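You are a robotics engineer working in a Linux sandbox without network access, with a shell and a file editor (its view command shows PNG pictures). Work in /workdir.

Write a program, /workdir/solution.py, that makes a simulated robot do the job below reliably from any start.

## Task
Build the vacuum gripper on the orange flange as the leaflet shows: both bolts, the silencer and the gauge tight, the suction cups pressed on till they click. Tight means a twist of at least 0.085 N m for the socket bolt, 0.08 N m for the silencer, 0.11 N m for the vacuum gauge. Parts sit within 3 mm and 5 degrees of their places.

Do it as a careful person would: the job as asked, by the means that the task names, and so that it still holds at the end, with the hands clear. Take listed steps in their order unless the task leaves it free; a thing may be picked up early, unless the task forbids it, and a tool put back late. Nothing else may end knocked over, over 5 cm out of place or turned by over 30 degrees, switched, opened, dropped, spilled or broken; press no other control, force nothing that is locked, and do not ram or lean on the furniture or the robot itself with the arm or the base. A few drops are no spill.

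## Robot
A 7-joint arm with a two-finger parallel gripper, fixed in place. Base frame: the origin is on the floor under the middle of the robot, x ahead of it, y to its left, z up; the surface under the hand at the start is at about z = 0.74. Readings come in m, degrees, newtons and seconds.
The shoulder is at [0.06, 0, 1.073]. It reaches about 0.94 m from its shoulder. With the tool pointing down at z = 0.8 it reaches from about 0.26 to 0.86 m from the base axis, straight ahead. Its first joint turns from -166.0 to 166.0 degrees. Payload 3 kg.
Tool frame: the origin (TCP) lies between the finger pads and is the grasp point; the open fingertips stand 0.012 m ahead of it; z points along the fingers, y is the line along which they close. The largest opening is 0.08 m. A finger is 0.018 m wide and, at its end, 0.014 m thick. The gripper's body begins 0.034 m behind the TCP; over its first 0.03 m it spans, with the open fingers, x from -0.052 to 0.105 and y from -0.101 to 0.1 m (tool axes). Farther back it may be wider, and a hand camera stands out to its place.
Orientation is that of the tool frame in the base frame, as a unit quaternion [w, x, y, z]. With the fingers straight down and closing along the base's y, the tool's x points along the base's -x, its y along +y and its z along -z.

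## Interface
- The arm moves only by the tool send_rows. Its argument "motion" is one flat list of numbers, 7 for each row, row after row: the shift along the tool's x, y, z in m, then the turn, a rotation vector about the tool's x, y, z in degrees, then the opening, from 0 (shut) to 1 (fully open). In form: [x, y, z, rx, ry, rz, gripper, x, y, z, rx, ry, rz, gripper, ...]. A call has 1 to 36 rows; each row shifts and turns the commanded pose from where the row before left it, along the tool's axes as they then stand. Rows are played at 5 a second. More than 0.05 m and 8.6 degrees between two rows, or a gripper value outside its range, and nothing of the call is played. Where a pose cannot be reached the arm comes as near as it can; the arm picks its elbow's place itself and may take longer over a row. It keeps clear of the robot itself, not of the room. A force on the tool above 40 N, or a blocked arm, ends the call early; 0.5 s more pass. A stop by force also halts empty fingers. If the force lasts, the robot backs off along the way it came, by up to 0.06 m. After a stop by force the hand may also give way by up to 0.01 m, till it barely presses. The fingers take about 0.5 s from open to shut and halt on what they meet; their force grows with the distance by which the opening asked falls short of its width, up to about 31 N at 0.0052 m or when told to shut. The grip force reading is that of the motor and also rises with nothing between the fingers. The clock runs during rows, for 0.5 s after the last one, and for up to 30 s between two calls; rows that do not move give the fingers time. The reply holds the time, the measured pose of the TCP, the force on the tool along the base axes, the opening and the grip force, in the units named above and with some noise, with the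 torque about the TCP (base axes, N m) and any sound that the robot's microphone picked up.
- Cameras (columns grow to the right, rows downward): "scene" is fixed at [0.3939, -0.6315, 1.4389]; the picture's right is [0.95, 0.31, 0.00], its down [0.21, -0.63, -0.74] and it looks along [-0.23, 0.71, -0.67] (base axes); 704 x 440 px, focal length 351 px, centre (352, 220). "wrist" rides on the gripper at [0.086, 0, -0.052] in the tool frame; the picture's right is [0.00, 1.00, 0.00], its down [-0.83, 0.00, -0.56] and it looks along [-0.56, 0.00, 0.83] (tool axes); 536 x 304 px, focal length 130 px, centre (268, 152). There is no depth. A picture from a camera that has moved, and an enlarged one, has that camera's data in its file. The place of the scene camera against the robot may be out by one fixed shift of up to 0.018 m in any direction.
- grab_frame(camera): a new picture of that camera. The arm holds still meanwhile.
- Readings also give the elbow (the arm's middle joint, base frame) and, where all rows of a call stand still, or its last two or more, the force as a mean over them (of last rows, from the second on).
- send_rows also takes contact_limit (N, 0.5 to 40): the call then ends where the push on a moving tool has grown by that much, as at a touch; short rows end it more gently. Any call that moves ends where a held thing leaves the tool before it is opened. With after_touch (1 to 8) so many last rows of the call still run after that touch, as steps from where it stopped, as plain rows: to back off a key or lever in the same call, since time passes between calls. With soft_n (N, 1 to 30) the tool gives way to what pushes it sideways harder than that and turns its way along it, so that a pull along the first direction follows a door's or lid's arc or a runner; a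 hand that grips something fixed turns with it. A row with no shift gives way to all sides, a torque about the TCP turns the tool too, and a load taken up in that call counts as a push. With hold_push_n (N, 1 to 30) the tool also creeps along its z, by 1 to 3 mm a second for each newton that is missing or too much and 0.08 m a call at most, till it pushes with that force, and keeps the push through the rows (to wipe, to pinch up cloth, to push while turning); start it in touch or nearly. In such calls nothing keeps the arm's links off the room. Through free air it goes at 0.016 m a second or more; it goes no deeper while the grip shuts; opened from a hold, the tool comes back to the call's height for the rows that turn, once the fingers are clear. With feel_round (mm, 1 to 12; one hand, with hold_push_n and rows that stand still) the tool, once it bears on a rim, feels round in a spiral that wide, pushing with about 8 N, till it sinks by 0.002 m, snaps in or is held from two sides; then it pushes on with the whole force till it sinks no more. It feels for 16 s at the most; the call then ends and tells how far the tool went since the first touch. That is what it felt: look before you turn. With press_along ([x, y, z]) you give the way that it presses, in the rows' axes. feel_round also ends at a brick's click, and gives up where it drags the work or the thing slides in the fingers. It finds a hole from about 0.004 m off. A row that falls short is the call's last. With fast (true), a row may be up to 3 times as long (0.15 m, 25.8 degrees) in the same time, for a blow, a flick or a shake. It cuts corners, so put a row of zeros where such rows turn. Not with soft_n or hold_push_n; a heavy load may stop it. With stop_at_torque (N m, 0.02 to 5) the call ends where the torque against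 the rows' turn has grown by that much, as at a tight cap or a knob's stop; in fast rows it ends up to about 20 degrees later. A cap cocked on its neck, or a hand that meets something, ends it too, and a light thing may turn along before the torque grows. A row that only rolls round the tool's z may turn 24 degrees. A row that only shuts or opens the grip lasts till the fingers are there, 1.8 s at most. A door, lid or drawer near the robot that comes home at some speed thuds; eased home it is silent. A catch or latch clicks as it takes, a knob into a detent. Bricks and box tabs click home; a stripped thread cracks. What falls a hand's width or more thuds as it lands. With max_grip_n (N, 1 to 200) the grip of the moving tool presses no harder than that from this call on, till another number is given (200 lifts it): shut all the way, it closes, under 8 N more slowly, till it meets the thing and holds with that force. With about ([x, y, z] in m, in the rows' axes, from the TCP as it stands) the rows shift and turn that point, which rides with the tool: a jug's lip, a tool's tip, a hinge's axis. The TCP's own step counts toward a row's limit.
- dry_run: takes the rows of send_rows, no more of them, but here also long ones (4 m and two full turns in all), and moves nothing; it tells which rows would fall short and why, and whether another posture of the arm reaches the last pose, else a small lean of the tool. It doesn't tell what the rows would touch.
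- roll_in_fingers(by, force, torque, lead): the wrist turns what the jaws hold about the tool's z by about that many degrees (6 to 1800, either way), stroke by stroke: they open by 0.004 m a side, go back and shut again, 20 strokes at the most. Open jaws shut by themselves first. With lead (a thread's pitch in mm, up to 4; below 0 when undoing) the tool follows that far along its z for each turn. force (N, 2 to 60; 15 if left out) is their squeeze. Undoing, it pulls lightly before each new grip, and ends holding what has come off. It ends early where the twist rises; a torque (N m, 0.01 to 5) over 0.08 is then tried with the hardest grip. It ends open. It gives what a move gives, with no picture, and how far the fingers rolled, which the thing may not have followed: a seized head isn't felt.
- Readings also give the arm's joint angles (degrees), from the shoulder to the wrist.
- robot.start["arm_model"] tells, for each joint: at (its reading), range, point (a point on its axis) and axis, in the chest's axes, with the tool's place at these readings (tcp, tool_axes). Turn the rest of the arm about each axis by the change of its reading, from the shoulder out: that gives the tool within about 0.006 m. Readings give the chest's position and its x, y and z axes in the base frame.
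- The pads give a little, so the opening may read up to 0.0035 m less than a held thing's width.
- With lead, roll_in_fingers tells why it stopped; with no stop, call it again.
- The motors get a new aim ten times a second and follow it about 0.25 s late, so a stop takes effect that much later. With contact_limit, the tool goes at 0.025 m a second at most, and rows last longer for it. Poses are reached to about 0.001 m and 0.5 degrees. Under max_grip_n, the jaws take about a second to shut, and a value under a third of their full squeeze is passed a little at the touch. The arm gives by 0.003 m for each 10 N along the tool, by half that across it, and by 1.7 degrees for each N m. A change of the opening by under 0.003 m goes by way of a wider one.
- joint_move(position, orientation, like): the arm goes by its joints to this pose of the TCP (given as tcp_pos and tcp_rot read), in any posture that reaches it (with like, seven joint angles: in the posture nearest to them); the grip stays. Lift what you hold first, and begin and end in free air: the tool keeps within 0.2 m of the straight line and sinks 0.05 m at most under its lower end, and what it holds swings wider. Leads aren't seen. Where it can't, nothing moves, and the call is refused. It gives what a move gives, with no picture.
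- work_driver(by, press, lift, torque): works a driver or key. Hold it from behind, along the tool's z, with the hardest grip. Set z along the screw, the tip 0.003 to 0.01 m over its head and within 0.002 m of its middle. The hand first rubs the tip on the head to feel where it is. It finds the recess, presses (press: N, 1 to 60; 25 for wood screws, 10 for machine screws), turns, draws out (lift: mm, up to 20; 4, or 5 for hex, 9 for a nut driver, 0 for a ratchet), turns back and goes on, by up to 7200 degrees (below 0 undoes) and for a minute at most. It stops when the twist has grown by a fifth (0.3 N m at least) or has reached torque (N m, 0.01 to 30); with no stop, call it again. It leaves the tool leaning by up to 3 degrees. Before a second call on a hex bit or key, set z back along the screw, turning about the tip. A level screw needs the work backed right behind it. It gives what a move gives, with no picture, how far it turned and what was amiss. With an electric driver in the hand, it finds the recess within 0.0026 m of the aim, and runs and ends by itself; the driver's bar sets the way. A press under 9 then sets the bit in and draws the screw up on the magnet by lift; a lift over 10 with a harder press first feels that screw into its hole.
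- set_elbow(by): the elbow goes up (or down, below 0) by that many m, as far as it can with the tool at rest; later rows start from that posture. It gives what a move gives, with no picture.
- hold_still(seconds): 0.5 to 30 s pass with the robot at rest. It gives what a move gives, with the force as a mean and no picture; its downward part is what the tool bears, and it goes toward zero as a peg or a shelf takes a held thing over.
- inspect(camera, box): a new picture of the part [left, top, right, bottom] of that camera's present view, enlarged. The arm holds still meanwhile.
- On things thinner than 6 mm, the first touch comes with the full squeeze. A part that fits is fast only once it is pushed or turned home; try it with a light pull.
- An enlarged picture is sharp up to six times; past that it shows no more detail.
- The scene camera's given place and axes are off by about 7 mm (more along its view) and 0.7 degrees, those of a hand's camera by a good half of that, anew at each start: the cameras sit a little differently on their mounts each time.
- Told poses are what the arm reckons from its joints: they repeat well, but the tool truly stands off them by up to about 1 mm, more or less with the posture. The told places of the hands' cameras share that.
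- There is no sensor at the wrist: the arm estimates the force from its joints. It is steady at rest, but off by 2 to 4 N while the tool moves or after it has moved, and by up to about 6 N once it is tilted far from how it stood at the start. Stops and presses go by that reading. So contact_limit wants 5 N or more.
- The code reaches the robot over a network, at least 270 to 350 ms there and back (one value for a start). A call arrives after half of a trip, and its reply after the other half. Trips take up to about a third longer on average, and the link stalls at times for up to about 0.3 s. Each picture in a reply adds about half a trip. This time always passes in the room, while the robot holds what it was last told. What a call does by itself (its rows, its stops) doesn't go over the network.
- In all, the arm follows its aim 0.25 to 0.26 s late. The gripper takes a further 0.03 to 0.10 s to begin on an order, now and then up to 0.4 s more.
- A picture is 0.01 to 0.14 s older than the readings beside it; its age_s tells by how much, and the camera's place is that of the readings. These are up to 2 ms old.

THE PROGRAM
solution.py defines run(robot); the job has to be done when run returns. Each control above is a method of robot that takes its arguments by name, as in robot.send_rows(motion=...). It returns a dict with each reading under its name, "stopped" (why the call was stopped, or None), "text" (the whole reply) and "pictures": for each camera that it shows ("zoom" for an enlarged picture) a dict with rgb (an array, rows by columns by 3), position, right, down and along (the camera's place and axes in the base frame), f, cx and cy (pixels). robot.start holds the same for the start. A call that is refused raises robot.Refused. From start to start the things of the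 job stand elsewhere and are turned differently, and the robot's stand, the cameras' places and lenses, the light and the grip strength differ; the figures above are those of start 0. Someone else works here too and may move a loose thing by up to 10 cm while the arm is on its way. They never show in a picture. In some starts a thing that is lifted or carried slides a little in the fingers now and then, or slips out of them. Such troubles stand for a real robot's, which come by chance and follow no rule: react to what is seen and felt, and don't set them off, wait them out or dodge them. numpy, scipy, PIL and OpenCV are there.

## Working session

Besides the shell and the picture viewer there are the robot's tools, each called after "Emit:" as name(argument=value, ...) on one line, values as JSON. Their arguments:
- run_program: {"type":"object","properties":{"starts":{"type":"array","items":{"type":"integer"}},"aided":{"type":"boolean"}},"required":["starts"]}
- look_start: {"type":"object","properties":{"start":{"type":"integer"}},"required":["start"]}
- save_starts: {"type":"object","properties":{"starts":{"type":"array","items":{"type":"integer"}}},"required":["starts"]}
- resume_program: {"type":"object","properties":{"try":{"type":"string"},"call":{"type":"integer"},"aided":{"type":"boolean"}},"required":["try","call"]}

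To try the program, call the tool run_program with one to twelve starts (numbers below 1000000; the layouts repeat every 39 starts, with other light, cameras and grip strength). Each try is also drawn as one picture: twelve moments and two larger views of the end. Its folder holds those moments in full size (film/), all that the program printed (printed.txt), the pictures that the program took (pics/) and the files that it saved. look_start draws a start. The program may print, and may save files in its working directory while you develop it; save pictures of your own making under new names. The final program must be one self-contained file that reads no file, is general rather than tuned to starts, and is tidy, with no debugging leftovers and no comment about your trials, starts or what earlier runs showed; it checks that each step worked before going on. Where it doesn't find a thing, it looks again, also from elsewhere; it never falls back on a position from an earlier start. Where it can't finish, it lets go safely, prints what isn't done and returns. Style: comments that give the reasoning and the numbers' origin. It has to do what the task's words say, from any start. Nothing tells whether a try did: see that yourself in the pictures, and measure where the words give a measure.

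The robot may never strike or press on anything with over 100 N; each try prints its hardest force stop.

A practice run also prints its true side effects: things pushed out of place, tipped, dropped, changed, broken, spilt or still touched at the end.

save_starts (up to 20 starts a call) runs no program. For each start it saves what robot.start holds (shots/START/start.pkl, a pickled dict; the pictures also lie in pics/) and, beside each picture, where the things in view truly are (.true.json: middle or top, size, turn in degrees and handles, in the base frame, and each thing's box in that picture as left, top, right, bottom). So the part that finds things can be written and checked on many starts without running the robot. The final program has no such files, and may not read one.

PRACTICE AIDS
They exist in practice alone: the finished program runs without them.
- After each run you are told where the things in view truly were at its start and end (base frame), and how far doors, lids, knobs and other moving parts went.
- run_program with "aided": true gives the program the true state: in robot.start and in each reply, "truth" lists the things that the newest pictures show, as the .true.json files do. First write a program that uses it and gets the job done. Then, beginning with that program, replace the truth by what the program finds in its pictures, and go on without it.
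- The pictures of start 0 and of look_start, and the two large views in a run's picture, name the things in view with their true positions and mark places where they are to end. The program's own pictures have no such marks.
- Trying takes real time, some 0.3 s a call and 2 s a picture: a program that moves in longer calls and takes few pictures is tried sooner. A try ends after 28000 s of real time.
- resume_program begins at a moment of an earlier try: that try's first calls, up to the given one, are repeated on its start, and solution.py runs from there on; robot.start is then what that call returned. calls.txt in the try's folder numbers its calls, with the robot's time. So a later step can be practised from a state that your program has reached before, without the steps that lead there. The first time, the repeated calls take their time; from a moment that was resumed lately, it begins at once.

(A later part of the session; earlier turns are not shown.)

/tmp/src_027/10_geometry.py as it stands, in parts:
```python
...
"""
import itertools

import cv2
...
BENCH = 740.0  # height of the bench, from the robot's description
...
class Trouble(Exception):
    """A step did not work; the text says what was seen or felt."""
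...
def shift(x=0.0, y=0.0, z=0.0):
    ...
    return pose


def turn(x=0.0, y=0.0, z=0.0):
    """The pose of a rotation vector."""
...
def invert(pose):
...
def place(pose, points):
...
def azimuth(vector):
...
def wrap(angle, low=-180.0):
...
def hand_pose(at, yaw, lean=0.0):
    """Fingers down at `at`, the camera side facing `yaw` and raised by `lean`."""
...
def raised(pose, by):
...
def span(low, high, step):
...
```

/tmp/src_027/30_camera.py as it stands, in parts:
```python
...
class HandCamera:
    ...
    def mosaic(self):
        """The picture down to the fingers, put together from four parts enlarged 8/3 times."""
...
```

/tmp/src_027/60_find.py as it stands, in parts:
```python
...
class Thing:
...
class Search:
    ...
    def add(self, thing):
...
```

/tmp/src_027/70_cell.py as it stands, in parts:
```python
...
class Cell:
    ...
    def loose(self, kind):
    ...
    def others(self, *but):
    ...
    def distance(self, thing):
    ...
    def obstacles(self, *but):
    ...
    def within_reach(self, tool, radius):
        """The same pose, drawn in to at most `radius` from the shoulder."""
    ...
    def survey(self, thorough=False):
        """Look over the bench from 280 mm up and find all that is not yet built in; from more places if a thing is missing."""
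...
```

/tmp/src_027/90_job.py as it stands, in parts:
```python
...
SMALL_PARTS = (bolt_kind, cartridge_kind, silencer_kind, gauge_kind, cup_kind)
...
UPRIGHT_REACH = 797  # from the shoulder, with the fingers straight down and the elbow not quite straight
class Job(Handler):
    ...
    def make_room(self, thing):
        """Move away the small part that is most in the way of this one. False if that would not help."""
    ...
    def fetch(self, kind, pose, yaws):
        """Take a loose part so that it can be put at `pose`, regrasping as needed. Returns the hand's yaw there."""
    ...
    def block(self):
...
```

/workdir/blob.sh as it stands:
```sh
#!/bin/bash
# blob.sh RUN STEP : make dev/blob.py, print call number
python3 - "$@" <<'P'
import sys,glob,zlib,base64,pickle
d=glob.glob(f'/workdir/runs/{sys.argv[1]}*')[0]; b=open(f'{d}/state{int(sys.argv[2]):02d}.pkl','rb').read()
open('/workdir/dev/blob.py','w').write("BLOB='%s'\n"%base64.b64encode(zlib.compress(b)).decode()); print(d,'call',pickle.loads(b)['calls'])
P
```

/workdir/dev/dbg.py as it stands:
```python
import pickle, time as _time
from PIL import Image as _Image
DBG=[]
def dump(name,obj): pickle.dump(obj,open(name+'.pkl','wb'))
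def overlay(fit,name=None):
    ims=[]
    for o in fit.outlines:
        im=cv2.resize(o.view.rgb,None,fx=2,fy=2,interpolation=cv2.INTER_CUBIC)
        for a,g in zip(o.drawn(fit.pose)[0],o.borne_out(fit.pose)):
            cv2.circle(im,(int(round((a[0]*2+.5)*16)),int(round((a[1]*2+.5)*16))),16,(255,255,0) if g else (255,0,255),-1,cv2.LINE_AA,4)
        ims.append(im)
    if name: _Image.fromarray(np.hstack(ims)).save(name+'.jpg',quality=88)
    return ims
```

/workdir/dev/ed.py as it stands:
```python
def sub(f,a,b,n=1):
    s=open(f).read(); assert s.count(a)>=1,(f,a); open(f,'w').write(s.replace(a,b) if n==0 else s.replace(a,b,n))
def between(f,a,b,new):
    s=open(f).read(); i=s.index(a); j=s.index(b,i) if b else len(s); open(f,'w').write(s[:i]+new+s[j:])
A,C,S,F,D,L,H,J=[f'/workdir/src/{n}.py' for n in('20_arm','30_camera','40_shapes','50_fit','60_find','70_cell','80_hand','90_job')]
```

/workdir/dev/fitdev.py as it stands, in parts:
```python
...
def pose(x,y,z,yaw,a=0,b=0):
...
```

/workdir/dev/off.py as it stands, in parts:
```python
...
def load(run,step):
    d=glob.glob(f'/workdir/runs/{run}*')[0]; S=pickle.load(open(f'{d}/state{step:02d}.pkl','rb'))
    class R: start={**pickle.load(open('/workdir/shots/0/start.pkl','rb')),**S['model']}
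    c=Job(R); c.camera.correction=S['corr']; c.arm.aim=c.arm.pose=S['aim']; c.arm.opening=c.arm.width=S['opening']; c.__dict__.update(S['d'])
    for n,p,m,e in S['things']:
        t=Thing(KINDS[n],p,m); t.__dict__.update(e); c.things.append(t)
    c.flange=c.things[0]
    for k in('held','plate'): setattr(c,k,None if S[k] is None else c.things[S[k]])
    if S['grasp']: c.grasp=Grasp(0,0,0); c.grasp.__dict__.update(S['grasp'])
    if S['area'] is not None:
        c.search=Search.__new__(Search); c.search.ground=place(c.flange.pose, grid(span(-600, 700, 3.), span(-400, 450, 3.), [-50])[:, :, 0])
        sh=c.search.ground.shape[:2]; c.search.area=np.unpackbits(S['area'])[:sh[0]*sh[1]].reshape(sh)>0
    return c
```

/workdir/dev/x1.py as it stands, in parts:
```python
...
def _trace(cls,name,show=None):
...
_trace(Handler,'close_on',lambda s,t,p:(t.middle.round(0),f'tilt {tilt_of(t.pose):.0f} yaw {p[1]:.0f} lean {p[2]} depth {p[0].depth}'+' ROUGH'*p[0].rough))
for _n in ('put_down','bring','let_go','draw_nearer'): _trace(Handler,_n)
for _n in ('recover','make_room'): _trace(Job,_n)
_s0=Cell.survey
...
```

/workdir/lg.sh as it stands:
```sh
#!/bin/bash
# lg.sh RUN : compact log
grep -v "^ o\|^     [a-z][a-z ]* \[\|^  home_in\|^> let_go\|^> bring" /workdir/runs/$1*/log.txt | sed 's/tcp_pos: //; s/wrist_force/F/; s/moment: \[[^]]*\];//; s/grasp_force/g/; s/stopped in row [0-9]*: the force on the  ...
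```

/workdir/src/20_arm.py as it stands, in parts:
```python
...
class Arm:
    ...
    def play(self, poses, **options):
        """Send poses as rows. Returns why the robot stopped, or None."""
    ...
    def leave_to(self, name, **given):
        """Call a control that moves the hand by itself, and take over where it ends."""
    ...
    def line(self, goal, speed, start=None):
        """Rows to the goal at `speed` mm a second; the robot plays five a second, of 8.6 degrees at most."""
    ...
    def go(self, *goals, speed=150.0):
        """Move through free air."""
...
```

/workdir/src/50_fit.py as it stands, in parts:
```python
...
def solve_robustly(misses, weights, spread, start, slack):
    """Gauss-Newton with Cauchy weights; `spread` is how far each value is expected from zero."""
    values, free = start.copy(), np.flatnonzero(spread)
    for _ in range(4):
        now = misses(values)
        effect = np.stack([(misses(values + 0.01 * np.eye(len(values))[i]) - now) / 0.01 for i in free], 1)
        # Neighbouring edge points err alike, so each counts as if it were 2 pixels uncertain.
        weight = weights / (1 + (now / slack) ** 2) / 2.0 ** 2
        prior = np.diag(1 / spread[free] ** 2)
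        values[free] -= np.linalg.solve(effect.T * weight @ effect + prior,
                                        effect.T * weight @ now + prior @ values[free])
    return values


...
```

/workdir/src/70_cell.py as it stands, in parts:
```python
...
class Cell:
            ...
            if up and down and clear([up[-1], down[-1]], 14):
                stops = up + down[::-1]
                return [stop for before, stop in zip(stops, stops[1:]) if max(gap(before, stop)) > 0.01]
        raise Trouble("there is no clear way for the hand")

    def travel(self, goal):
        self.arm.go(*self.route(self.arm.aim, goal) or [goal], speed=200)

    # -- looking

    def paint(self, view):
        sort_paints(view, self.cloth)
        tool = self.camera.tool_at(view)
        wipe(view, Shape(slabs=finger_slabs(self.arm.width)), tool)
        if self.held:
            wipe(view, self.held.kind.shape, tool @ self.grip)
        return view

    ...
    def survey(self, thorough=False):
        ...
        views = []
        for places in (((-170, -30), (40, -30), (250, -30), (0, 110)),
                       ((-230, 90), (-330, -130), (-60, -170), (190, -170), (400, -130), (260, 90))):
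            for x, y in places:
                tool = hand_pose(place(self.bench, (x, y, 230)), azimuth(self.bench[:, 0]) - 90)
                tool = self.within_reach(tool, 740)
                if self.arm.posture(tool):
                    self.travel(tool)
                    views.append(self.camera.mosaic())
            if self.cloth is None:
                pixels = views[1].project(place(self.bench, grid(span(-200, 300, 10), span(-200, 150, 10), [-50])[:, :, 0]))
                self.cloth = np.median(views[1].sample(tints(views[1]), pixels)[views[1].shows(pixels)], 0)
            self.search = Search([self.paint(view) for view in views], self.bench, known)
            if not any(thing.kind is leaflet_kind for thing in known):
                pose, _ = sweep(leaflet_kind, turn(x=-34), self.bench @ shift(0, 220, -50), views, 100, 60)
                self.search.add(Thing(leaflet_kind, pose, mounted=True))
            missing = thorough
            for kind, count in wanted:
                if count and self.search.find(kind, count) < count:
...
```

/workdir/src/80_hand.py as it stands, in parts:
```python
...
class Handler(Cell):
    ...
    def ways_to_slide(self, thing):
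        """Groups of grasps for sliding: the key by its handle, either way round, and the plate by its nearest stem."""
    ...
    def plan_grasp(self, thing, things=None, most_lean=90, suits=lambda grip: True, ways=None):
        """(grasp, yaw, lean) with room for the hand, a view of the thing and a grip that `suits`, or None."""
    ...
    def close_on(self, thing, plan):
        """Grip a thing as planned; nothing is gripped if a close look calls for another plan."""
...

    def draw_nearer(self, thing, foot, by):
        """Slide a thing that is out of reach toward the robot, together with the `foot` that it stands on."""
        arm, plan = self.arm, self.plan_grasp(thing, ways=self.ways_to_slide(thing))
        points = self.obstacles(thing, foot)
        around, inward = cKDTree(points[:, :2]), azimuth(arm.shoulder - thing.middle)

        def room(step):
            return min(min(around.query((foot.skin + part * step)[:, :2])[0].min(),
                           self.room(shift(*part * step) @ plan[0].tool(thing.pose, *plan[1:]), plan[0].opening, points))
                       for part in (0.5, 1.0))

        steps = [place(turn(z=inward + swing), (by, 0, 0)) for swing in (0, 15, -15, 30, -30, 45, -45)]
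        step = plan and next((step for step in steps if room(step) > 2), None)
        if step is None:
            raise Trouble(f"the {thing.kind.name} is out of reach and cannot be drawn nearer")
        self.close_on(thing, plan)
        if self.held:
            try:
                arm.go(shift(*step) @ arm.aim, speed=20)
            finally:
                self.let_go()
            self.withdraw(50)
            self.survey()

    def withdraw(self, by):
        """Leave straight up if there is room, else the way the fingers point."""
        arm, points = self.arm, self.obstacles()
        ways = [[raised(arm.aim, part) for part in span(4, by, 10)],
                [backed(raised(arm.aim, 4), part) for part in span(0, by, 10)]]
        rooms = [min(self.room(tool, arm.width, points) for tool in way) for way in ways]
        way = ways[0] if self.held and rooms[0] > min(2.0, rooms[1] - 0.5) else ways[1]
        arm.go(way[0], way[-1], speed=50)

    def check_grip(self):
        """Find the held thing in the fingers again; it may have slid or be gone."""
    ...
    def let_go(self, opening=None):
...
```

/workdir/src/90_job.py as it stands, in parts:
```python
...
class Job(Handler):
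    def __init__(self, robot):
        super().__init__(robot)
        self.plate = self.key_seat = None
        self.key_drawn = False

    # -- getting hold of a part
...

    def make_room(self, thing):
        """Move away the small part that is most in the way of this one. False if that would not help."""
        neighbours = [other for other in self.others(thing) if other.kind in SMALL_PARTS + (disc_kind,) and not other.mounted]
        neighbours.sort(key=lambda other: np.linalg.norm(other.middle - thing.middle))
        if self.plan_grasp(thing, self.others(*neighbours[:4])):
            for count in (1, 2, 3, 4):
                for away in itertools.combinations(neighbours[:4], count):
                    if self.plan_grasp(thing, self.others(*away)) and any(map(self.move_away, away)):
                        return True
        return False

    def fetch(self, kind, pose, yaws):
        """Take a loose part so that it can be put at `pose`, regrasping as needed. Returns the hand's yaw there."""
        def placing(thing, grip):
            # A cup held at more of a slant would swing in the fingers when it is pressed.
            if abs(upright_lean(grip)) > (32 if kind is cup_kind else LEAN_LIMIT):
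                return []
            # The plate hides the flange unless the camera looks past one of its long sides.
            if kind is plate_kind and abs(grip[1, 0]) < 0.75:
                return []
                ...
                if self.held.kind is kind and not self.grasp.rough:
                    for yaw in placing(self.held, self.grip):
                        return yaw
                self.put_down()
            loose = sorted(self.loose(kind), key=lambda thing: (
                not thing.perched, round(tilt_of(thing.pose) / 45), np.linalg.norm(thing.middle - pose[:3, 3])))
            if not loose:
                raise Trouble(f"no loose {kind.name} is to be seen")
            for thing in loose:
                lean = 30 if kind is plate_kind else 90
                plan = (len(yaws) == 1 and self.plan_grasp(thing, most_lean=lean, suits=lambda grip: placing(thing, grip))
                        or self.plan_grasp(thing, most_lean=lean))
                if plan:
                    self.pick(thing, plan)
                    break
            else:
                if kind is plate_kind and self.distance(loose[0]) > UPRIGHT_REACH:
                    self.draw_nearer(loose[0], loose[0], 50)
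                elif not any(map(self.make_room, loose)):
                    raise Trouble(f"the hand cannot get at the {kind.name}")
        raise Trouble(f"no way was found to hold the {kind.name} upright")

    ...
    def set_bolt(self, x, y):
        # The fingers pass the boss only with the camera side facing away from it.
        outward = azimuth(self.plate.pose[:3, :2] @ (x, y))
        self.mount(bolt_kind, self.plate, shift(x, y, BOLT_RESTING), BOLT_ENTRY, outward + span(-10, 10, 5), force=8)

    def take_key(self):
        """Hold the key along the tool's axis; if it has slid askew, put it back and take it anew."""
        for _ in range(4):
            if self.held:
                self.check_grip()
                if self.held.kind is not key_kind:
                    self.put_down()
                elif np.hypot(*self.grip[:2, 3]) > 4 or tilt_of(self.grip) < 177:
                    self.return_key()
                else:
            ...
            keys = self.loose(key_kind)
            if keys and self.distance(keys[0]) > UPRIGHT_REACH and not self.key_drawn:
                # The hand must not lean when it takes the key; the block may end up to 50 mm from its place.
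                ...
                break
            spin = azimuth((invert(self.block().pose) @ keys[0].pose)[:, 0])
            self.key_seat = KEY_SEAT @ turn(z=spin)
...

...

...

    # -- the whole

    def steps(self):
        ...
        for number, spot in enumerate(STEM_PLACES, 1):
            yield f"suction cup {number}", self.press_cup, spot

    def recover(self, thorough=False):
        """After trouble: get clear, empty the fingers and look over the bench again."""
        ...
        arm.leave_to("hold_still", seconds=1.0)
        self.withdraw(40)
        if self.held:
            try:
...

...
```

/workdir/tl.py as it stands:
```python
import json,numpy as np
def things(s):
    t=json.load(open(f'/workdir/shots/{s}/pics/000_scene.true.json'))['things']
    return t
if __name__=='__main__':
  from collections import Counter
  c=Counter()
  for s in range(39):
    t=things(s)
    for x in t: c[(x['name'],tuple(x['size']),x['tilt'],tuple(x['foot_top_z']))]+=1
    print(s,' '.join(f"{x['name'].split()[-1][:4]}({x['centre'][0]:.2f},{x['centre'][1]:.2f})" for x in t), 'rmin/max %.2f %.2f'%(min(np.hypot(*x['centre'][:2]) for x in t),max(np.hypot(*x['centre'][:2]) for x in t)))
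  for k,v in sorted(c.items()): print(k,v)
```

```bash
cd /workdir; python3 -c "
import json
for f in ('scene','wrist'):
  for t in json.load(open(f'shots/18/pics/000_{f}.true.json'))['things']: print(t)
" | cut -c1-300 | head -50; cat dev/t2.py dev/t3.py | head -60
```

```text
{'name': 'adapter disc', 'centre': [0.425, 0.477, 0.747], 'size': [0.057, 0.057, 0.014], 'yaw': 81.0, 'tilt': 0, 'foot_top_z': [0.74, 0.754], 'box': [329, 285, 353, 311]}
{'name': 'gripper plate', 'centre': [0.403, 0.73, 0.764], 'size': [0.168, 0.082, 0.047], 'yaw': 142.0, 'tilt': 0, 'foot_top_z': [0.74, 0.787], 'box': [189, 288, 267, 373]}
{'name': 'ejector cartridge', 'centre': [0.82, 0.245, 0.758], 'size': [0.012, 0.012, 0.036], 'yaw': -146.0, 'tilt': 0, 'foot_top_z': [0.74, 0.776], 'box': [393, 149, 398, 160]}
{'name': 'silencer', 'centre': [0.8, 0.454, 0.753], 'size': [0.026, 0.026, 0.027], 'yaw': 84.0, 'tilt': 0, 'foot_top_z': [0.74, 0.767], 'box': [324, 164, 333, 176]}
{'name': 'vacuum gauge', 'centre': [0.468, 0.353, 0.753], 'size': [0.029, 0.029, 0.027], 'yaw': 143.0, 'tilt': 0, 'foot_top_z': [0.74, 0.767], 'box': [383, 263, 395, 276]}
{'name': 'suction cup', 'centre': [0.769, 0.151, 0.753], 'size': [0.03, 0.03, 0.026], 'yaw': -15.0, 'tilt': 0, 'foot_top_z': [0.74, 0.766], 'box': [426, 158, 436, 169]}
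{'name': 'suction cup', 'centre': [0.522, 0.324, 0.753], 'size': [0.03, 0.03, 0.026], 'yaw': -99.0, 'tilt': 0, 'foot_top_z': [0.74, 0.766], 'box': [389, 241, 401, 253]}
{'name': 'suction cup', 'centre': [0.655, 0.513, 0.753], 'size': [0.03, 0.03, 0.026], 'yaw': 50.0, 'tilt': 0, 'foot_top_z': [0.74, 0.766], 'box': [308, 208, 319, 219]}
{'name': 'suction cup', 'centre': [0.604, 0.239, 0.753], 'size': [0.03, 0.03, 0.026], 'yaw': 102.0, 'tilt': 0, 'foot_top_z': [0.74, 0.766], 'box': [413, 208, 424, 220]}
{'name': 'peg board', 'centre': [0.682, 0.279, 0.747], 'size': [0.19, 0.044, 0.015], 'yaw': -45.0, 'tilt': 0, 'foot_top_z': [0.74, 0.755], 'box': [371, 170, 418, 224]}
{'name': 'adapter disc', 'centre': [0.425, 0.477, 0.747], 'size': [0.057, 0.057, 0.014], 'yaw': 81.0, 'tilt': 0, 'foot_top_z': [0.74, 0.754], 'box': [403, 65, 434, 90]}
{'name': 'gripper plate', 'centre': [0.403, 0.73, 0.764], 'size': [0.168, 0.082, 0.047], 'yaw': 142.0, 'tilt': 0, 'foot_top_z': [0.74, 0.787], 'box': [474, 43, 536, 103]}
{'name': 'ejector cartridge', 'centre': [0.82, 0.245, 0.758], 'size': [0.012, 0.012, 0.036], 'yaw': -146.0, 'tilt': 0, 'foot_top_z': [0.74, 0.776]}
{'name': 'silencer', 'centre': [0.8, 0.454, 0.753], 'size': [0.026, 0.026, 0.027], 'yaw': 84.0, 'tilt': 0, 'foot_top_z': [0.74, 0.767], 'box': [352, 176, 362, 185]}
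{'name': 'vacuum gauge', 'centre': [0.468, 0.353, 0.753], 'size': [0.029, 0.029, 0.027], 'yaw': 143.0, 'tilt': 0, 'foot_top_z': [0.74, 0.767], 'box': [360, 91, 374, 103]}
{'name': 'suction cup', 'centre': [0.769, 0.151, 0.753], 'size': [0.03, 0.03, 0.026], 'yaw': -15.0, 'tilt': 0, 'foot_top_z': [0.74, 0.766], 'box': [282, 172, 290, 180]}
{'name': 'suction cup', 'centre': [0.522, 0.324, 0.753], 'size': [0.03, 0.03, 0.026], 'yaw': -99.0, 'tilt': 0, 'foot_top_z': [0.74, 0.766], 'box': [344, 111, 356, 122]}
{'name': 'suction cup', 'centre': [0.655, 0.513, 0.753], 'size': [0.03, 0.03, 0.026], 'yaw': 50.0, 'tilt': 0, 'foot_top_z': [0.74, 0.766], 'box': [383, 148, 396, 157]}
{'name': 'suction cup', 'centre': [0.604, 0.239, 0.753], 'size': [0.03, 0.03, 0.026], 'yaw': 102.0, 'tilt': 0, 'foot_top_z': [0.74, 0.766], 'box': [311, 136, 321, 145]}
{'name': 'peg board', 'centre': [0.682, 0.279, 0.747], 'size': [0.19, 0.044, 0.015], 'yaw': -45.0, 'tilt': 0, 'foot_top_z': [0.74, 0.755], 'box': [297, 137, 347, 173]}
exec(open('/workdir/dev/off.py').read())
import tl,json
K={k.name:k for k in list(globals().values()) if isinstance(k,Kind)}
def world(s):
    class R: start=pickle.load(open(f'/workdir/shots/{s}/start.pkl','rb'))
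    j=Job(R); T={}
    for cam in('scene','wrist'):
        for t in json.load(open(f'/workdir/shots/{s}/pics/000_{cam}.true.json'))['things']: T[(t['name'],tuple(t['centre']))]=t
    for t in T.values():
        if t['name'] not in K or t['name']=='leaflet': continue
        k=K[t['name']]; c=1000*np.array(t['centre'])
        j.things.append(Thing(k,shift(c[0],c[1],1000*t['foot_top_z'][0])@turn(z=t['yaw'])@k.rests[1 if t['tilt']>90 else 0]))
    return j
if __name__=='__main__':
  for lean in (0,10,20,30,35,40,45):
    j=world(0); print(lean,max(r for r in range(700,950,2) if j.arm.posture(hand_pose((60+r,0,766),0,lean))),end='; ')
  print()
  for s in range(39):
    j=world(s); out=[]
    for t in j.things:
        if t.kind in GRASPS:
            p=j.plan_grasp(t)
            if not p or p[2]: out.append(f"{t.kind.name.split()[-1][:5]}{'^' if tilt_of(t.pose)>90 else ''}@{np.linalg.norm((t.middle-j.arm.shoulder)[:2]):.0f}:{p and p[2]}")
    print(s,*out,end=' | ')
exec(open('/workdir/dev/t2.py').read().split("if __name__")[0])
import sys
def full(s):
    j=world(s)
    T={t['name']:t for cam in('scene','wrist') for t in json.load(open(f'/workdir/shots/{s}/pics/000_{cam}.true.json'))['things']}
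    if 'gauge stand' not in T: return None
    g=1000*np.array(T['gauge stand']['centre'])
    F=shift(g[0],g[1],790)@turn(z=T['gauge stand']['yaw'])
    F=F@shift(125.2,-75.3,0)
    j.flange=Thing(flange_kind,F,True); j.things.insert(0,j.flange)
    if 'leaflet' in T:
        c=1000*np.array(T['leaflet']['centre']); j.things.append(Thing(leaflet_kind,shift(*c)@turn(z=T['leaflet']['yaw'])@turn(x=-34)@shift(z=-159),True))
    return j
if __name__=='__main__':
  for s in range(39):
    j=full(s)
    if not j: print(s,'?'); continue
    F=j.flange.pose; P=raised(F,14); j.things=[t for t in j.things if t.kind not in GRASPS or t.kind is key_kind]
    j.things+=[Thing(disc_kind,F,True),Thing(plate_kind,P,True)]
    out=[]
    for kind,seat in [(bolt_kind,(x,y,BOLT_RESTING)) for x,y in BOLT_PLACES]+[(cartridge_kind,(0,0,7)),(silencer_kind,(0,0,SILENCER_RESTING)),(gauge_kind,(45,0,GAUGE_RESTING))]+[(cup_kind,(x,y,CUP_SEAT)) for x,y in STEM_PLACES]:
        t=Thing(kind,P@shift(*seat),True); grip=invert(GRASPS[kind].tool(np.eye(4),0,0))
        y=j.plan_placing(t,grip,t.pose,ALL_ROUND)
        out.append(f"{wrap(y[0]-azimuth(F[:,0])):.0f}:{j.room(holding(grip,t.pose,y[0]),GRASPS[kind].opening-2,j.obstacles()):.0f}" if y else 'NONE'); j.things.append(t)
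    print(s,F[:2,3].round(),round(azimuth(F[:,0])),*out)
```

```bash
cd /workdir; cat > /tmp/k.py <<'E'
exec(open('/workdir/dev/off.py').read())
import re
seen={}
for d in sorted(glob.glob('/workdir/runs/02[2-7]_start*')):
    if glob.glob(d+'/state02.pkl'): seen[int(d.split('start')[1])%39]=d.split('/')[-1]
for s,run in sorted(seen.items()):
    try: c=load(run+'/',2) 
    except Exception as e: print(s,e); continue
    B=c.loose(block_kind)[0]; r=lambda p:np.linalg.norm((p-c.arm.shoulder)[:2])
    loc=lambda t:(invert(c.flange.pose)@t.pose)[:2,3].round()
    print(s,run,'flange',round(c.distance(c.flange)),'key',round(c.distance(c.loose(key_kind)[0])),'other end',round(r(place(B.pose,(-40,0,0)))),'blockdir',round(wrap(azimuth(B.pose[:,0])-azimuth(B.middle-c.arm.shoulder))),'bolts',[round(c.distance(t)) for t in c.loose(bolt_kind)],'block in flange',loc(B))
E
python3 /tmp/k.py; python3 - <<'E'
import json,glob
for s in range(39):
    T={}
    for cam in('scene','wrist'):
        for t in json.load(open(f'/workdir/shots/{s}/pics/000_{cam}.true.json'))['things']: T.setdefault(t['name'],set()).add(tuple(t['centre']))
    f=lambda n:[round(1000*((c[0]-.06)**2+c[1]**2)**.5) for c in T.get(n,[])]
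    print(s,len(T),f('hex key'),f('drilled block'),f('socket bolt'),end=' | ')
E
```

```text
0 [Errno 20] Not a directory: '/workdir/runs/022_start0/o041_check_grip.jpg/state02.pkl'
1 [Errno 20] Not a directory: '/workdir/runs/027_start1/o041_check_grip.jpg/state02.pkl'
2 [Errno 20] Not a directory: '/workdir/runs/022_start2/o014_check_grip.jpg/state02.pkl'
3 [Errno 20] Not a directory: '/workdir/runs/027_start3/o063_fit_resting.jpg/state02.pkl'
4 [Errno 20] Not a directory: '/workdir/runs/027_start4/o041_check_grip.jpg/state02.pkl'
5 [Errno 20] Not a directory: '/workdir/runs/027_start5/o023_fit_resting.jpg/state02.pkl'
6 [Errno 20] Not a directory: '/workdir/runs/026_start6/o033_check_grip.jpg/state02.pkl'
7 [Errno 20] Not a directory: '/workdir/runs/026_start7/o023_fit_resting.jpg/state02.pkl'
8 [Errno 20] Not a directory: '/workdir/runs/026_start8/o138_height_over.jpg/state02.pkl'
9 [Errno 20] Not a directory: '/workdir/runs/027_start9/o041_check_grip.jpg/state02.pkl'
10 [Errno 20] Not a directory: '/workdir/runs/026_start10/o138_height_over.jpg/state02.pkl'
11 [Errno 20] Not a directory: '/workdir/runs/027_start11/o138_height_over.jpg/state02.pkl'
12 [Errno 20] Not a directory: '/workdir/runs/026_start12/o033_check_grip.jpg/state02.pkl'
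13 [Errno 20] Not a directory: '/workdir/runs/027_start13/o138_height_over.jpg/state02.pkl'
14 [Errno 20] Not a directory: '/workdir/runs/027_start14/o036_check_grip.jpg/state02.pkl'
15 [Errno 20] Not a directory: '/workdir/runs/026_start15/o041_check_grip.jpg/state02.pkl'
16 [Errno 20] Not a directory: '/workdir/runs/027_start16/o011_check_grip.jpg/state02.pkl'
17 [Errno 20] Not a directory: '/workdir/runs/027_start17/o041_check_grip.jpg/state02.pkl'
18 [Errno 20] Not a directory: '/workdir/runs/027_start18/o041_check_grip.jpg/state02.pkl'
27 [Errno 20] Not a directory: '/workdir/runs/027_start27/o014_check_grip.jpg/state02.pkl'
0 10 [649] [635] [] | 1 9 [747] [726] [] | 2 12 [685] [668] [509, 622] | 3 7 [] [] [450, 431] | 4 7 [] [] [745] | 5 10 [749] [759] [787] | 6 7 [] [] [] | 7 9 [663] [664] [] | 8 10 [663] [664] [] | 9 9 [635] [] [564, 805] | 10 10 [664] [654] [740, 720] | 11 10 [755] [737] [568] | 12 8 [] [] [521, 665] | 13 11 [713] [696] [528, 564] | 14 7 [] [] [] | 15 9 [623] [] [488] | 16 12 [622] [618] [610, 741] | 17 11 [611] [598] [680] | 18 7 [] [] [] | 19 7 [] [] [774] | 20 10 [694] [687] [498] | 21 9 [724] [706] [] | 22 7 [] [] [530, 642] | 23 9 [] [] [567, 528] | 24 8 [] [] [715] | 25 7 [] [] [] | 26 8 [729] [] [] | 27 9 [820] [] [837] | 28 7 [] [] [837, 725] | 29 9 [] [] [620] | 30 10 [706] [] [759] | 31 8 [750] [] [] | 32 7 [] [] [] | 33 8 [] [] [] | 34 10 [453] [482] [679] | 35 7 [] [] [758] | 36 9 [638] [] [769] | 37 7 [] [] [623] | 38 10 [483] [496] [606] | 
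```

```bash
cd /workdir; sed -i "s#d=glob.glob(f'/workdir/runs/{run}\*')\[0\]#d=(glob.glob(f'/workdir/runs/{run}')+glob.glob(f'/workdir/runs/{run}*'))[0]#" dev/off.py; sed -i "s#d=glob.glob(f'/workdir/runs/{sys.argv\[1\]}\*')\[0\]#d=(glob.glob(f'/workdir/runs/{sys.argv[1]}')+glob.glob(f'/workdir/runs/{sys.argv[1]}*'))[0]#" blob.sh; sed -i 's#/workdir/runs/$1\*/log.txt#/workdir/runs/$1/log.txt#' lg.sh; sed -i "s#load(run+'/',2)#load(run,2)#" /tmp/k.py; python3 /tmp/k.py
```

```text
0 022_start0 flange 595 key 650 other end 628 blockdir -76 bolts [699, 489] block in flange [167.  34.]
1 027_start1 flange 644 key 747 other end 710 blockdir -66 bolts [602, 509] block in flange [193.  44.]
2 022_start2 flange 595 key 684 other end 656 blockdir -72 bolts [508, 622] block in flange [185.  63.]
3 027_start3 flange 593 key 726 other end 703 blockdir -75 bolts [431, 451] block in flange [201.  97.]
4 027_start4 flange 694 key 848 other end 811 blockdir -66 bolts [744, 722] block in flange [163. 128.]
5 027_start5 flange 640 key 751 other end 770 blockdir -103 bolts [788, 521] block in flange [198.  74.]
6 026_start6 flange 676 key 782 other end 744 blockdir -65 bolts [773, 802] block in flange [224.  40.]
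7 026_start7 flange 662 key 662 other end 668 blockdir -94 bolts [648, 480] block in flange [175.  22.]
8 026_start8 flange 564 key 663 other end 667 blockdir -93 bolts [558, 389] block in flange [107. 120.]
9 027_start9 flange 735 key 634 other end 699 blockdir -137 bolts [562, 804] block in flange [176.  52.]
10 026_start10 flange 596 key 663 other end 650 blockdir -82 bolts [740, 721] block in flange [153.  55.]
11 027_start11 flange 644 key 756 other end 726 blockdir -71 bolts [869, 569] block in flange [216.  48.]
12 026_start12 flange 596 key 721 other end 675 blockdir -60 bolts [665, 521] block in flange [176.  91.]
13 027_start13 flange 646 key 713 other end 688 blockdir -74 bolts [529, 565] block in flange [168.  45.]
14 027_start14 flange 650 key 772 other end 718 blockdir -54 bolts [696, 563] block in flange [211.  33.]
15 026_start15 flange 627 key 623 other end 650 blockdir -107 bolts [672, 487] block in flange [225.  43.]
16 027_start16 flange 602 key 622 other end 618 blockdir -88 bolts [741, 610] block in flange [175.  22.]
17 027_start17 flange 545 key 611 other end 589 blockdir -76 bolts [680, 452] block in flange [197.  39.]
18 027_start18 flange 694 key 782 other end 768 blockdir -81 bolts [816, 874] block in flange [180.  48.]
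27 027_start27 flange 694 key 819 other end 771 blockdir -58 bolts [568, 836] block in flange [214.  84.]
```

```bash
cd /workdir; grep -n "draw_nearer\|drilled block\|hex key\|====" runs/027_start27/log.txt | head -30; cat > /tmp/k.py <<'E'
exec(open('/workdir/dev/off.py').read())
for step in (2,7,9):
    c=load('027_start27',step); B=c.loose(block_kind)[0]; K=c.loose(key_kind)[0]
    print(B.pose[:3,3],azimuth(B.pose[:,0]),K.pose[:3,3],azimuth(K.pose[:,0]))
c=load('027_start4',2)
for t in c.things: print(t.kind.name,(invert(c.flange.pose)@t.pose)[:2,3].round(),round(c.distance(t)),round(azimuth((invert(c.flange.pose)@t.pose)[:,0])))
print((invert(c.flange.pose)@shift(*c.arm.shoulder))[:2,3])
E
python3 /tmp/k.py
```

```text
1:==== 0 finding the flange t=0 call=0 [ 39. -16.   0. 143.   0.  52.  40.]
2:==== 1 looking over the bench t=22 call=15 [  18.   46.   40.   91.  -34.   56. -162.]
4:     drilled block [720. 439. 752.] tilt 0 1.06
5:     hex key [765. 418. 794.] tilt 0 0.00
19:==== 2 the adapter disc t=44 call=35 [40. 39. 14. 69. -9. 73.  8.]
29:     drilled block [719. 439. 752.] tilt 0 1.08
30:     hex key [765. 418. 794.] tilt 0 0.00
66:==== 3 the gripper plate t=130 call=87 [42. 40.  9. 92. -8. 48. 26.]
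87:==== 4 putting in bolt 1 t=185 call=117 [ 41.  46.  14.  77. -15.  68. -14.]
120:==== 5 putting in bolt 2 t=259 call=162 [ 26.  41.  27.  91. -21.  54. -65.]
141:==== 6 tightening bolt 1 t=299 call=190 [50. 37.  2. 93. -1. 49. 87.]
142:> draw_nearer hex key drilled block t=299 call=190
143:> pick hex key t=299 call=190 [765. 418. 794.] tilt 0 yaw -26 lean 10 depth 0 ROUGH
151:     drilled block [695. 430. 752.] tilt 0 1.06
152:     hex key [736. 401. 794.] tilt 0 0.00
162:> pick hex key t=338 call=221 [736. 401. 794.] tilt 0 yaw -117 lean 0 depth 0
194:==== 7 tightening bolt 2 t=555 call=266 [ 35.  34.  16.  91. -11.  56. -13.]
216:==== 8 putting the key back t=733 call=298 [ 39.  35.  15.  91. -10.  55.  -5.]
217:> bring drilled block t=733 call=298
226:==== 9 the ejector cartridge t=749 call=308 [ 25.  58.  10.  56.  -9.  66. -29.]
247:==== 10 the silencer t=783 call=333 [ 32.  38.  21.  90. -16.  55. -36.]
281:==== 11 the vacuum gauge t=950 call=396 [ 37.  36.  15.  92. -11.  53. -19.]
289:     drilled block [696. 430. 751.] tilt 0 1.22
290:     hex key [736. 400. 793.] tilt 0 0.00
307:     drilled block [695. 430. 751.] tilt 0 1.21
308:     hex key [736. 401. 793.] tilt 0 0.00
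325:     drilled block [695. 430. 752.] tilt 0 1.21
326:     hex key [736. 401. 794.] tilt 0 0.00
341:     drilled block [695. 430. 751.] tilt 0 1.20
342:     hex key [736. 401. 793.] tilt 0 0.00
[719.52 438.66 740.88] -24.361470665492565 [765.06 418.04 745.88] -26.361470665492565
[695.17 430.31 740.8 ] -35.22747983620061 [736.25 402.76 744.3 ] -24.531446085840006
[695.33 430.63 740.22] -35.1866638783699 [736.08 401.67 744.45] -27.19517523800212
flange [0. 0.] 694 0
leaflet [ 72. 199.] 980 4
drilled block [163. 128.] 827 17
hex key [210. 142.] 848 17
peg board [201. -55.] 653 0
gripper plate [-315.   -2.] 784 164
adapter disc [  34. -111.] 582 45
gauge stand [-125.   75.] 788 45
suction cup [-25.  84.] 780 45
suction cup [55. 98.] 790 45
suction cup [358.  71.] 820 45
suction cup [ 220. -154.] 562 45
vacuum gauge [-154.  -20.] 704 45
silencer [76. 40.] 733 45
ejector cartridge [-81.  15.] 720 45
socket bolt [176.  42.] 744 45
socket bolt [123.  26.] 722 45
[  56.89 -692.11]
```

```bash
cd /workdir; grep -h "^====" runs/02[67]_*/log.txt | sed 's/.*\[//; s/\]//' | awk '{a=$3<0?-$3:$3; b=int(a/10)*10; h[b]++} END{for(k in h) print k,h[k]}' | sort -n | tr '\n' ';'; echo; grep "^====" runs/02[67]_*/log.txt | awk -F'[' '{split($2,q," "); a=q[3]+0; if (a>50||a<-50) print}' | cut -c1-150; grep -n "joint 1\|joint [0-9] at" runs/02[67]_*/log.txt | cut -c1-260 | head; ./lg.sh 027_start1 | tail -42 | head -30
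```

```text
0 88;10 76;20 58;30 27;40 20;50 6;120 1;
runs/026_start10/log.txt:==== 1 looking over the bench t=22 call=15 [  -0.   34.   53.  117.  -37.   47. -157.]
runs/026_start12/log.txt:==== 1 looking over the bench t=23 call=15 [  -0.   37.   55.  115.  -41.   49. -154.]
runs/026_start15/log.txt:==== 1 looking over the bench t=23 call=15 [  16.   43.   55.  107.  -44.   53. -150.]
runs/026_start15/log.txt:==== 7 tightening bolt 2 t=421 call=194 [  16.   32.   52.  110.  -30.   53. -146.]
runs/026_start5/log.txt:==== 7 tightening bolt 2 t=521 call=249 [  35.   38.   54.  103.  -36.   58. -134.]
runs/026_start8/log.txt:==== 4 putting in bolt 1 t=151 call=100 [   7.   31.   56.  122.  -37.   45. -173.]
runs/027_start17/log.txt:==== 5 putting in bolt 2 t=356 call=236 [-79. -26. 128. 127.  32.  41. -98.]
runs/027_start1/log.txt:369:     tcp_pos: [0.7105, 0.3285, 1.02]; wrist_force: [0.0, -0.9, 1.0]; moment: [0.27, -0.21, -0.04]; width: 0.0396; grasp_force: 0.0; out of reach, approached as far as the arm can: row 2 (row 2: joint 1 at its end (1 is at the should
runs/027_start1/log.txt:372:     tcp_pos: [0.7109, 0.3269, 1.0253]; wrist_force: [0.1, -0.8, 1.2]; moment: [0.03, 0.08, -0.05]; width: 0.0396; grasp_force: 0.1; out of reach, approached as far as the arm can: row 1 (row 1: joint 1 at its end (1 is at the shoul
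runs/027_start16/log.txt:229:     tcp_pos: [0.4044, 0.4943, 0.8631]; wrist_force: [-1.1, 0.4, -0.1]; moment: [0.15, -0.09, -0.03]; width: 0.0364; grasp_force: 0.1; out of reach, approached as far as the arm can: row 6 (row 6: joint 7 at its end (1 is at the sh
runs/027_start16/log.txt:234:     tcp_pos: [0.4043, 0.4942, 1.0197]; wrist_force: [-2.0, 0.0, -0.2]; moment: [0.07, -0.13, -0.09]; width: 0.0606; grasp_force: 0.1; out of reach, approached as far as the arm can: row 5 (row 5: joint 7 at its end (1 is at the sh
runs/027_start16/log.txt:243:     tcp_pos: [0.4027, 0.4941, 1.0987]; wrist_force: [-1.4, -0.6, -0.4]; moment: [0.2, -0.2, 0.07]; width: 0.0606; grasp_force: 0.0; out of reach, approached as far as the arm can: row 5 (row 5: joint 7 at its end (1 is at the shou
runs/027_start16/log.txt:247:     tcp_pos: [0.4024, 0.4943, 1.1148]; wrist_force: [-2.2, -2.3, -0.9]; moment: [0.28, -0.32, -0.03]; width: 0.0606; grasp_force: 0.0; out of reach, approached as far as the arm can: row 3 (row 3: joint 7 at its end (1 is at the s
runs/027_start16/log.txt:251:     tcp_pos: [0.4022, 0.4939, 1.1281]; wrist_force: [-1.3, -1.0, 0.0]; moment: [0.21, -0.16, 0.14]; width: 0.0606; grasp_force: 0.0; out of reach, approached as far as the arm can: row 3 (row 3: joint 7 at its end (1 is at the sho
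runs/027_start16/log.txt:254:     tcp_pos: [0.4013, 0.4944, 1.1376]; wrist_force: [-1.6, 0.8, 0.0]; moment: [0.02, -0.2, -0.13]; width: 0.0606; grasp_force: 0.1; out of reach, approached as far as the arm can: row 1 (row 1: joint 7 at its end (1 is at the shou
runs/027_start3/log.txt:234:     tcp_pos: [0.4958, -0.4025, 0.8634]; wrist_force: [-0.1, 1.0, 0.0]; moment: [0.0, 0.09, -0.12]; width: 0.0364; grasp_force: 0.0; out of reach, approached as far as the arm can: row 6 (row 6: joint 7 at its end (1 is at the shoul
runs/027_start3/log.txt:239:     tcp_pos: [0.4951, -0.4023, 1.0202]; wrist_force: [-0.4, 1.3, -0.2]; moment: [-0.1, -0.03, 0.02]; width: 0.0604; grasp_force: 0.0; out of reach, approached as far as the arm can: row 5 (row 5: joint 7 at its end (1 is at the sho
  t=845.2 send_rows {'contact_limit': 8} 
     [0.5758, 0.3931, 0.8668]; F: [-1.5, -2.3, 6.2];  width: 0.0276; g: 34.2
  height vacuum gauge 35.12 want 35.2
  t=924.9 roll_in_fingers {'by': 1440, 'force': 15, 'torque': 0.21000000000000002, 'lead': 1.0} 
     [0.5763, 0.3931, 0.8642]; F: [1.0, -0.2, 0.8]; mean force: [0.98, -0.19, 0.91];  width: 0.044; g: 0.1; fingers rolled: 1070.0; strokes: 7
  t=953.5 roll_in_fingers {'by': 1440, 'force': 15, 'torque': 0.21000000000000002, 'lead': 1.0} STOP:the twist at the wrist rose to the torque asked for
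     [0.5762, 0.3933, 0.8648]; F: [-0.8, -0.9, 0.8]; mean force: [-0.63, -0.62, 0.61];  width: 0.0432; g: 0.1; fingers rolled: 1.0; strokes: 2; stopped: the twist at the 
  twist borne 0.36 14s
  height vacuum gauge 32.0 want 32.1
==== 12 suction cup 1 t=979 call=386 [ 32.  27.   6. 104.  -3.  50.  -4.]
> pick suction cup t=979 call=386 [567. 322. 761.] tilt 0 yaw 122 lean 20 depth 7
  t=1009.8 send_rows {'contact_limit': 28} 
     [0.6129, 0.3945, 0.8773]; F: [-3.9, -3.9, 11.9];  width: 0.0284; g: 34.1; heard: snap
  height suction cup 40.06 want 40.3
==== 13 suction cup 2 t=1015 call=409 [33. 51.  4. 59. -3. 90.  2.]
> pick suction cup t=1015 call=409 [548. 519. 754.] tilt 0 yaw -113 lean 20 depth -2
!! TROUBLE the suction cup is no longer where it was seen ['fetch', 'pick', 'close_on', 'look_again']
> recover  t=1032 call=420
> survey t=1037
> pick suction cup t=1056 call=443 [548. 519. 753.] tilt 0 yaw -113 lean 20 depth -2
!! TROUBLE the suction cup is no longer where it was seen ['fetch', 'pick', 'close_on', 'look_again']
> recover  t=1072 call=450
> survey t=1078
> pick suction cup t=1126 call=505 [547. 518. 754.] tilt 0 yaw -113 lean 20 depth -2
!! TROUBLE the suction cup is no longer where it was seen ['fetch', 'pick', 'close_on', 'look_again']
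> recover  t=1151 call=514
> survey t=1157
> pick suction cup t=1203 call=567 [547. 518. 754.] tilt 0 yaw -113 lean 20 depth -2
!! TROUBLE the suction cup is no longer where it was seen ['fetch', 'pick', 'close_on', 'look_again']
> recover  t=1225 call=574
```

```bash
cd /workdir; cat > /tmp/e.py <<'E'
exec(open('/workdir/dev/ed.py').read())
between(H,'''    def draw_nearer(''','''    def withdraw(''','''    def in_the_way(self, movers, step):
        swept = cKDTree(np.concatenate([thing.skin + part * step for thing in movers for part in span(0, 1, 0.1)]))
        return [other for other in self.others(*movers)
                if swept.query(other.skin, distance_upper_bound=5)[0].min() < 5]

    def plan_slide(self, thing, foot, step):
        """A grasp by which a thing can be slid by `step`, together with the `foot` that it stands on; or None."""
        farther = max(thing, Thing(thing.kind, shift(*step) @ thing.pose), key=self.distance)
        plan = self.plan_grasp(farther, self.others(thing, foot), ways=self.ways_to_slide(thing))
        points = self.obstacles(thing, foot)
        if plan and all(self.room(shift(*part * step) @ plan[0].tool(thing.pose, *plan[1:]), plan[0].opening, points) > 2
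                        for part in span(0, 1, 0.25)):
            return plan
        return None

    def slide(self, thing, plan, step):
        self.close_on(thing, plan)
        if self.held:
            try:
                self.arm.go(shift(*step) @ self.arm.aim, speed=20)
            finally:
                self.let_go()
            self.withdraw(50)
            self.survey()

''')
between(J,'''    def make_room(''','''    def fetch(''','''    def make_room(self, thing, most_lean=90):
        """Take one step toward getting at a thing. False if nothing would help."""
        neighbours = [other for other in self.others(thing) if other.kind in SMALL_PARTS + (disc_kind,) and not other.mounted]
        neighbours = sorted(neighbours, key=lambda other: np.linalg.norm(other.middle - thing.middle))[:4]
        if self.plan_grasp(thing, self.others(*neighbours), most_lean):
            for count in (1, 2, 3, 4):
                for away in itertools.combinations(neighbours, count):
                    if self.plan_grasp(thing, self.others(*away), most_lean) and any(map(self.move_away, away)):
                        return True
        if thing.kind is plate_kind and self.distance(thing) > UPRIGHT_REACH:
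            return self.draw_nearer(thing, thing, thing, most_lean, neighbours)
        # The key stands 100 mm tall, so it shuts off what lies behind it from a leaning hand.
        return any(self.draw_nearer(key, self.block(), thing, most_lean, neighbours)
                   for key in self.loose(key_kind) if np.linalg.norm(key.middle - thing.middle) < 180)

    def draw_nearer(self, thing, foot, wanted, most_lean, movable):
        """Slide a thing on its foot just far enough to get at the `wanted` one, or move a part out of its way."""
        inward = azimuth(self.arm.shoulder - thing.middle)
        steps = [place(turn(z=inward + swing), (by, 0, 0)) for by in (25, 40, 55, 70, 85) for swing in (0, 25, -25, 50, -50)]
        for blockers, step in sorted(((self.in_the_way((thing, foot), step), step) for step in steps), key=lambda way: len(way[0])):
            # It may come a little less far than the hand, so 8 mm are kept in reserve.
            moved = {mover: Thing(mover.kind, shift(*step * (1 - 8 / np.linalg.norm(step))) @ mover.pose) for mover in (thing, foot)}
            then = [moved.get(other, other) for other in self.others(*movable)]
            if (all(other.kind in SMALL_PARTS and not other.mounted for other in blockers)
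                    and self.plan_grasp(moved.get(wanted, wanted), then, most_lean)):
                if any(map(self.move_away, blockers)):
                    return True
                plan = not blockers and self.plan_slide(thing, foot, step)
                if plan:
                    if thing.kind is key_kind and self.key_home is None:
                        self.key_home = thing.middle
                    self.slide(thing, plan, step)
                    return True
        return False

''')
between(J,'''                if kind is plate_kind and self.distance(loose[0])''','''        raise Trouble(f"no way was found''','''                if not any(self.make_room(thing, lean) for thing in loose):
                    raise Trouble(f"the hand cannot get at the {kind.name}")
''')
sub(J,'''            for thing in loose:
                lean = 30 if kind is plate_kind else 90
''','''            lean = 30 if kind is plate_kind else 90
            for thing in loose:
''')
sub(J,'''        self.plate = self.key_seat = None
        self.key_drawn = False
''','''        self.plate = self.key_seat = self.key_home = None
''')
between(J,'''            if keys and self.distance(keys[0]) > UPRIGHT''','''            spin = azimuth((invert(self.block()''','''            # The robot turns a key about the tool's axis, so the hand must not lean when it takes it.
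            plan = keys and self.plan_grasp(keys[0], most_lean=0)
            if not plan:
                if keys and self.make_room(keys[0], 0):
                    continue
                break
''')
sub(J,'''        for _ in range(4):
            if self.held:
                self.check_grip()''','''        for _ in range(8):
            if self.held:
                self.check_grip()''')
sub(J,'''    # -- the whole
''','''    def restore_block(self):
        """If the block was drawn nearer, slide it back by its key."""
        for _ in range(3):
            keys = self.loose(key_kind)
            if self.key_home is None or (keys and np.linalg.norm(self.key_home - keys[0].middle) < 10):
                return
            step = keys and (self.key_home - keys[0].middle) * [1, 1, 0]
            plan = keys and not self.in_the_way((keys[0], self.block()), step) and self.plan_slide(keys[0], self.block(), step)
            if not plan:
                break
            self.slide(keys[0], plan, step)
        raise Trouble("the drilled block cannot be slid back to its place")

    # -- the whole
''')
sub(J,'''self.press_cup, spot
''','''self.press_cup, spot
        yield "putting the block back", self.restore_block, ()
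''')
sub(J,'outward + span(-10, 10, 5)','outward + span(-30, 30, 5)')
sub(J,'''        self.withdraw(40)
        if self.held:''','''        with contextlib.suppress(Trouble):
            self.withdraw(40)
        self.untwist()
        if self.held:''')
sub('/workdir/src/10_geometry.py','import itertools\n','import contextlib\nimport itertools\n')
sub(L,'''    # -- looking
''','''    def untwist(self):
        """Near its own shoulder the arm can wind up between its first and third joints; this unwinds it."""
        arm = self.arm
        if abs(arm.reply["joint angles"][2]) > 70:
            # In a move by its joints the hand may sink by 50 mm, and the leaflet stands 265 mm tall.
            arm.play(arm.line(raised(arm.aim, BENCH + 340 + 100 * bool(self.held) - arm.aim[2, 3]), 150))
            tool = self.within_reach(hand_pose(arm.aim[:3, 3], azimuth(arm.shoulder - arm.aim[:3, 3])), 650)
            x, y, z, w = Rotation.from_matrix(tool[:3, :3]).as_quat().tolist()
            like = [azimuth(tool[:3, 3] - arm.shoulder), 20.0, 0.0, 90.0, 0.0, 70.0, 0.0]
            arm.leave_to("joint_move", position=(tool[:3, 3] / 1000).tolist(), orientation=[w, x, y, z], like=list(map(float, like)))

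    # -- looking
''')
sub(L,'''                    views.append(self.camera.mosaic())
''','''                    views.append(self.camera.mosaic())
                    self.untwist()
''')
sub('/workdir/dev/x1.py',"for _n in ('put_down','bring','let_go','draw_nearer'): _trace(Handler,_n)","for _n in ('put_down','bring','let_go'): _trace(Handler,_n)\n_trace(Handler,'slide',lambda s,t,p,st:(st.round(),))")
sub('/workdir/dev/x1.py',"('recover','make_room')","('recover','make_room','draw_nearer')")
E
python3 /tmp/e.py; ls runs/027_start14/*survey*; python3 -c "
from PIL import Image
import glob
im=Image.open(sorted(glob.glob('runs/027_start14/*survey*'))[-1]); print(im.size); im.resize((im.size[0]*5//8,im.size[1]*5//8)).save('/tmp/a.png')"
```

```text
runs/027_start14/o001_survey.jpg
runs/027_start14/o108_survey.jpg
runs/027_start14/o109_survey.jpg
runs/027_start14/o110_survey.jpg
runs/027_start14/o111_survey.jpg
runs/027_start14/o112_survey.jpg
(2144, 3040)
```

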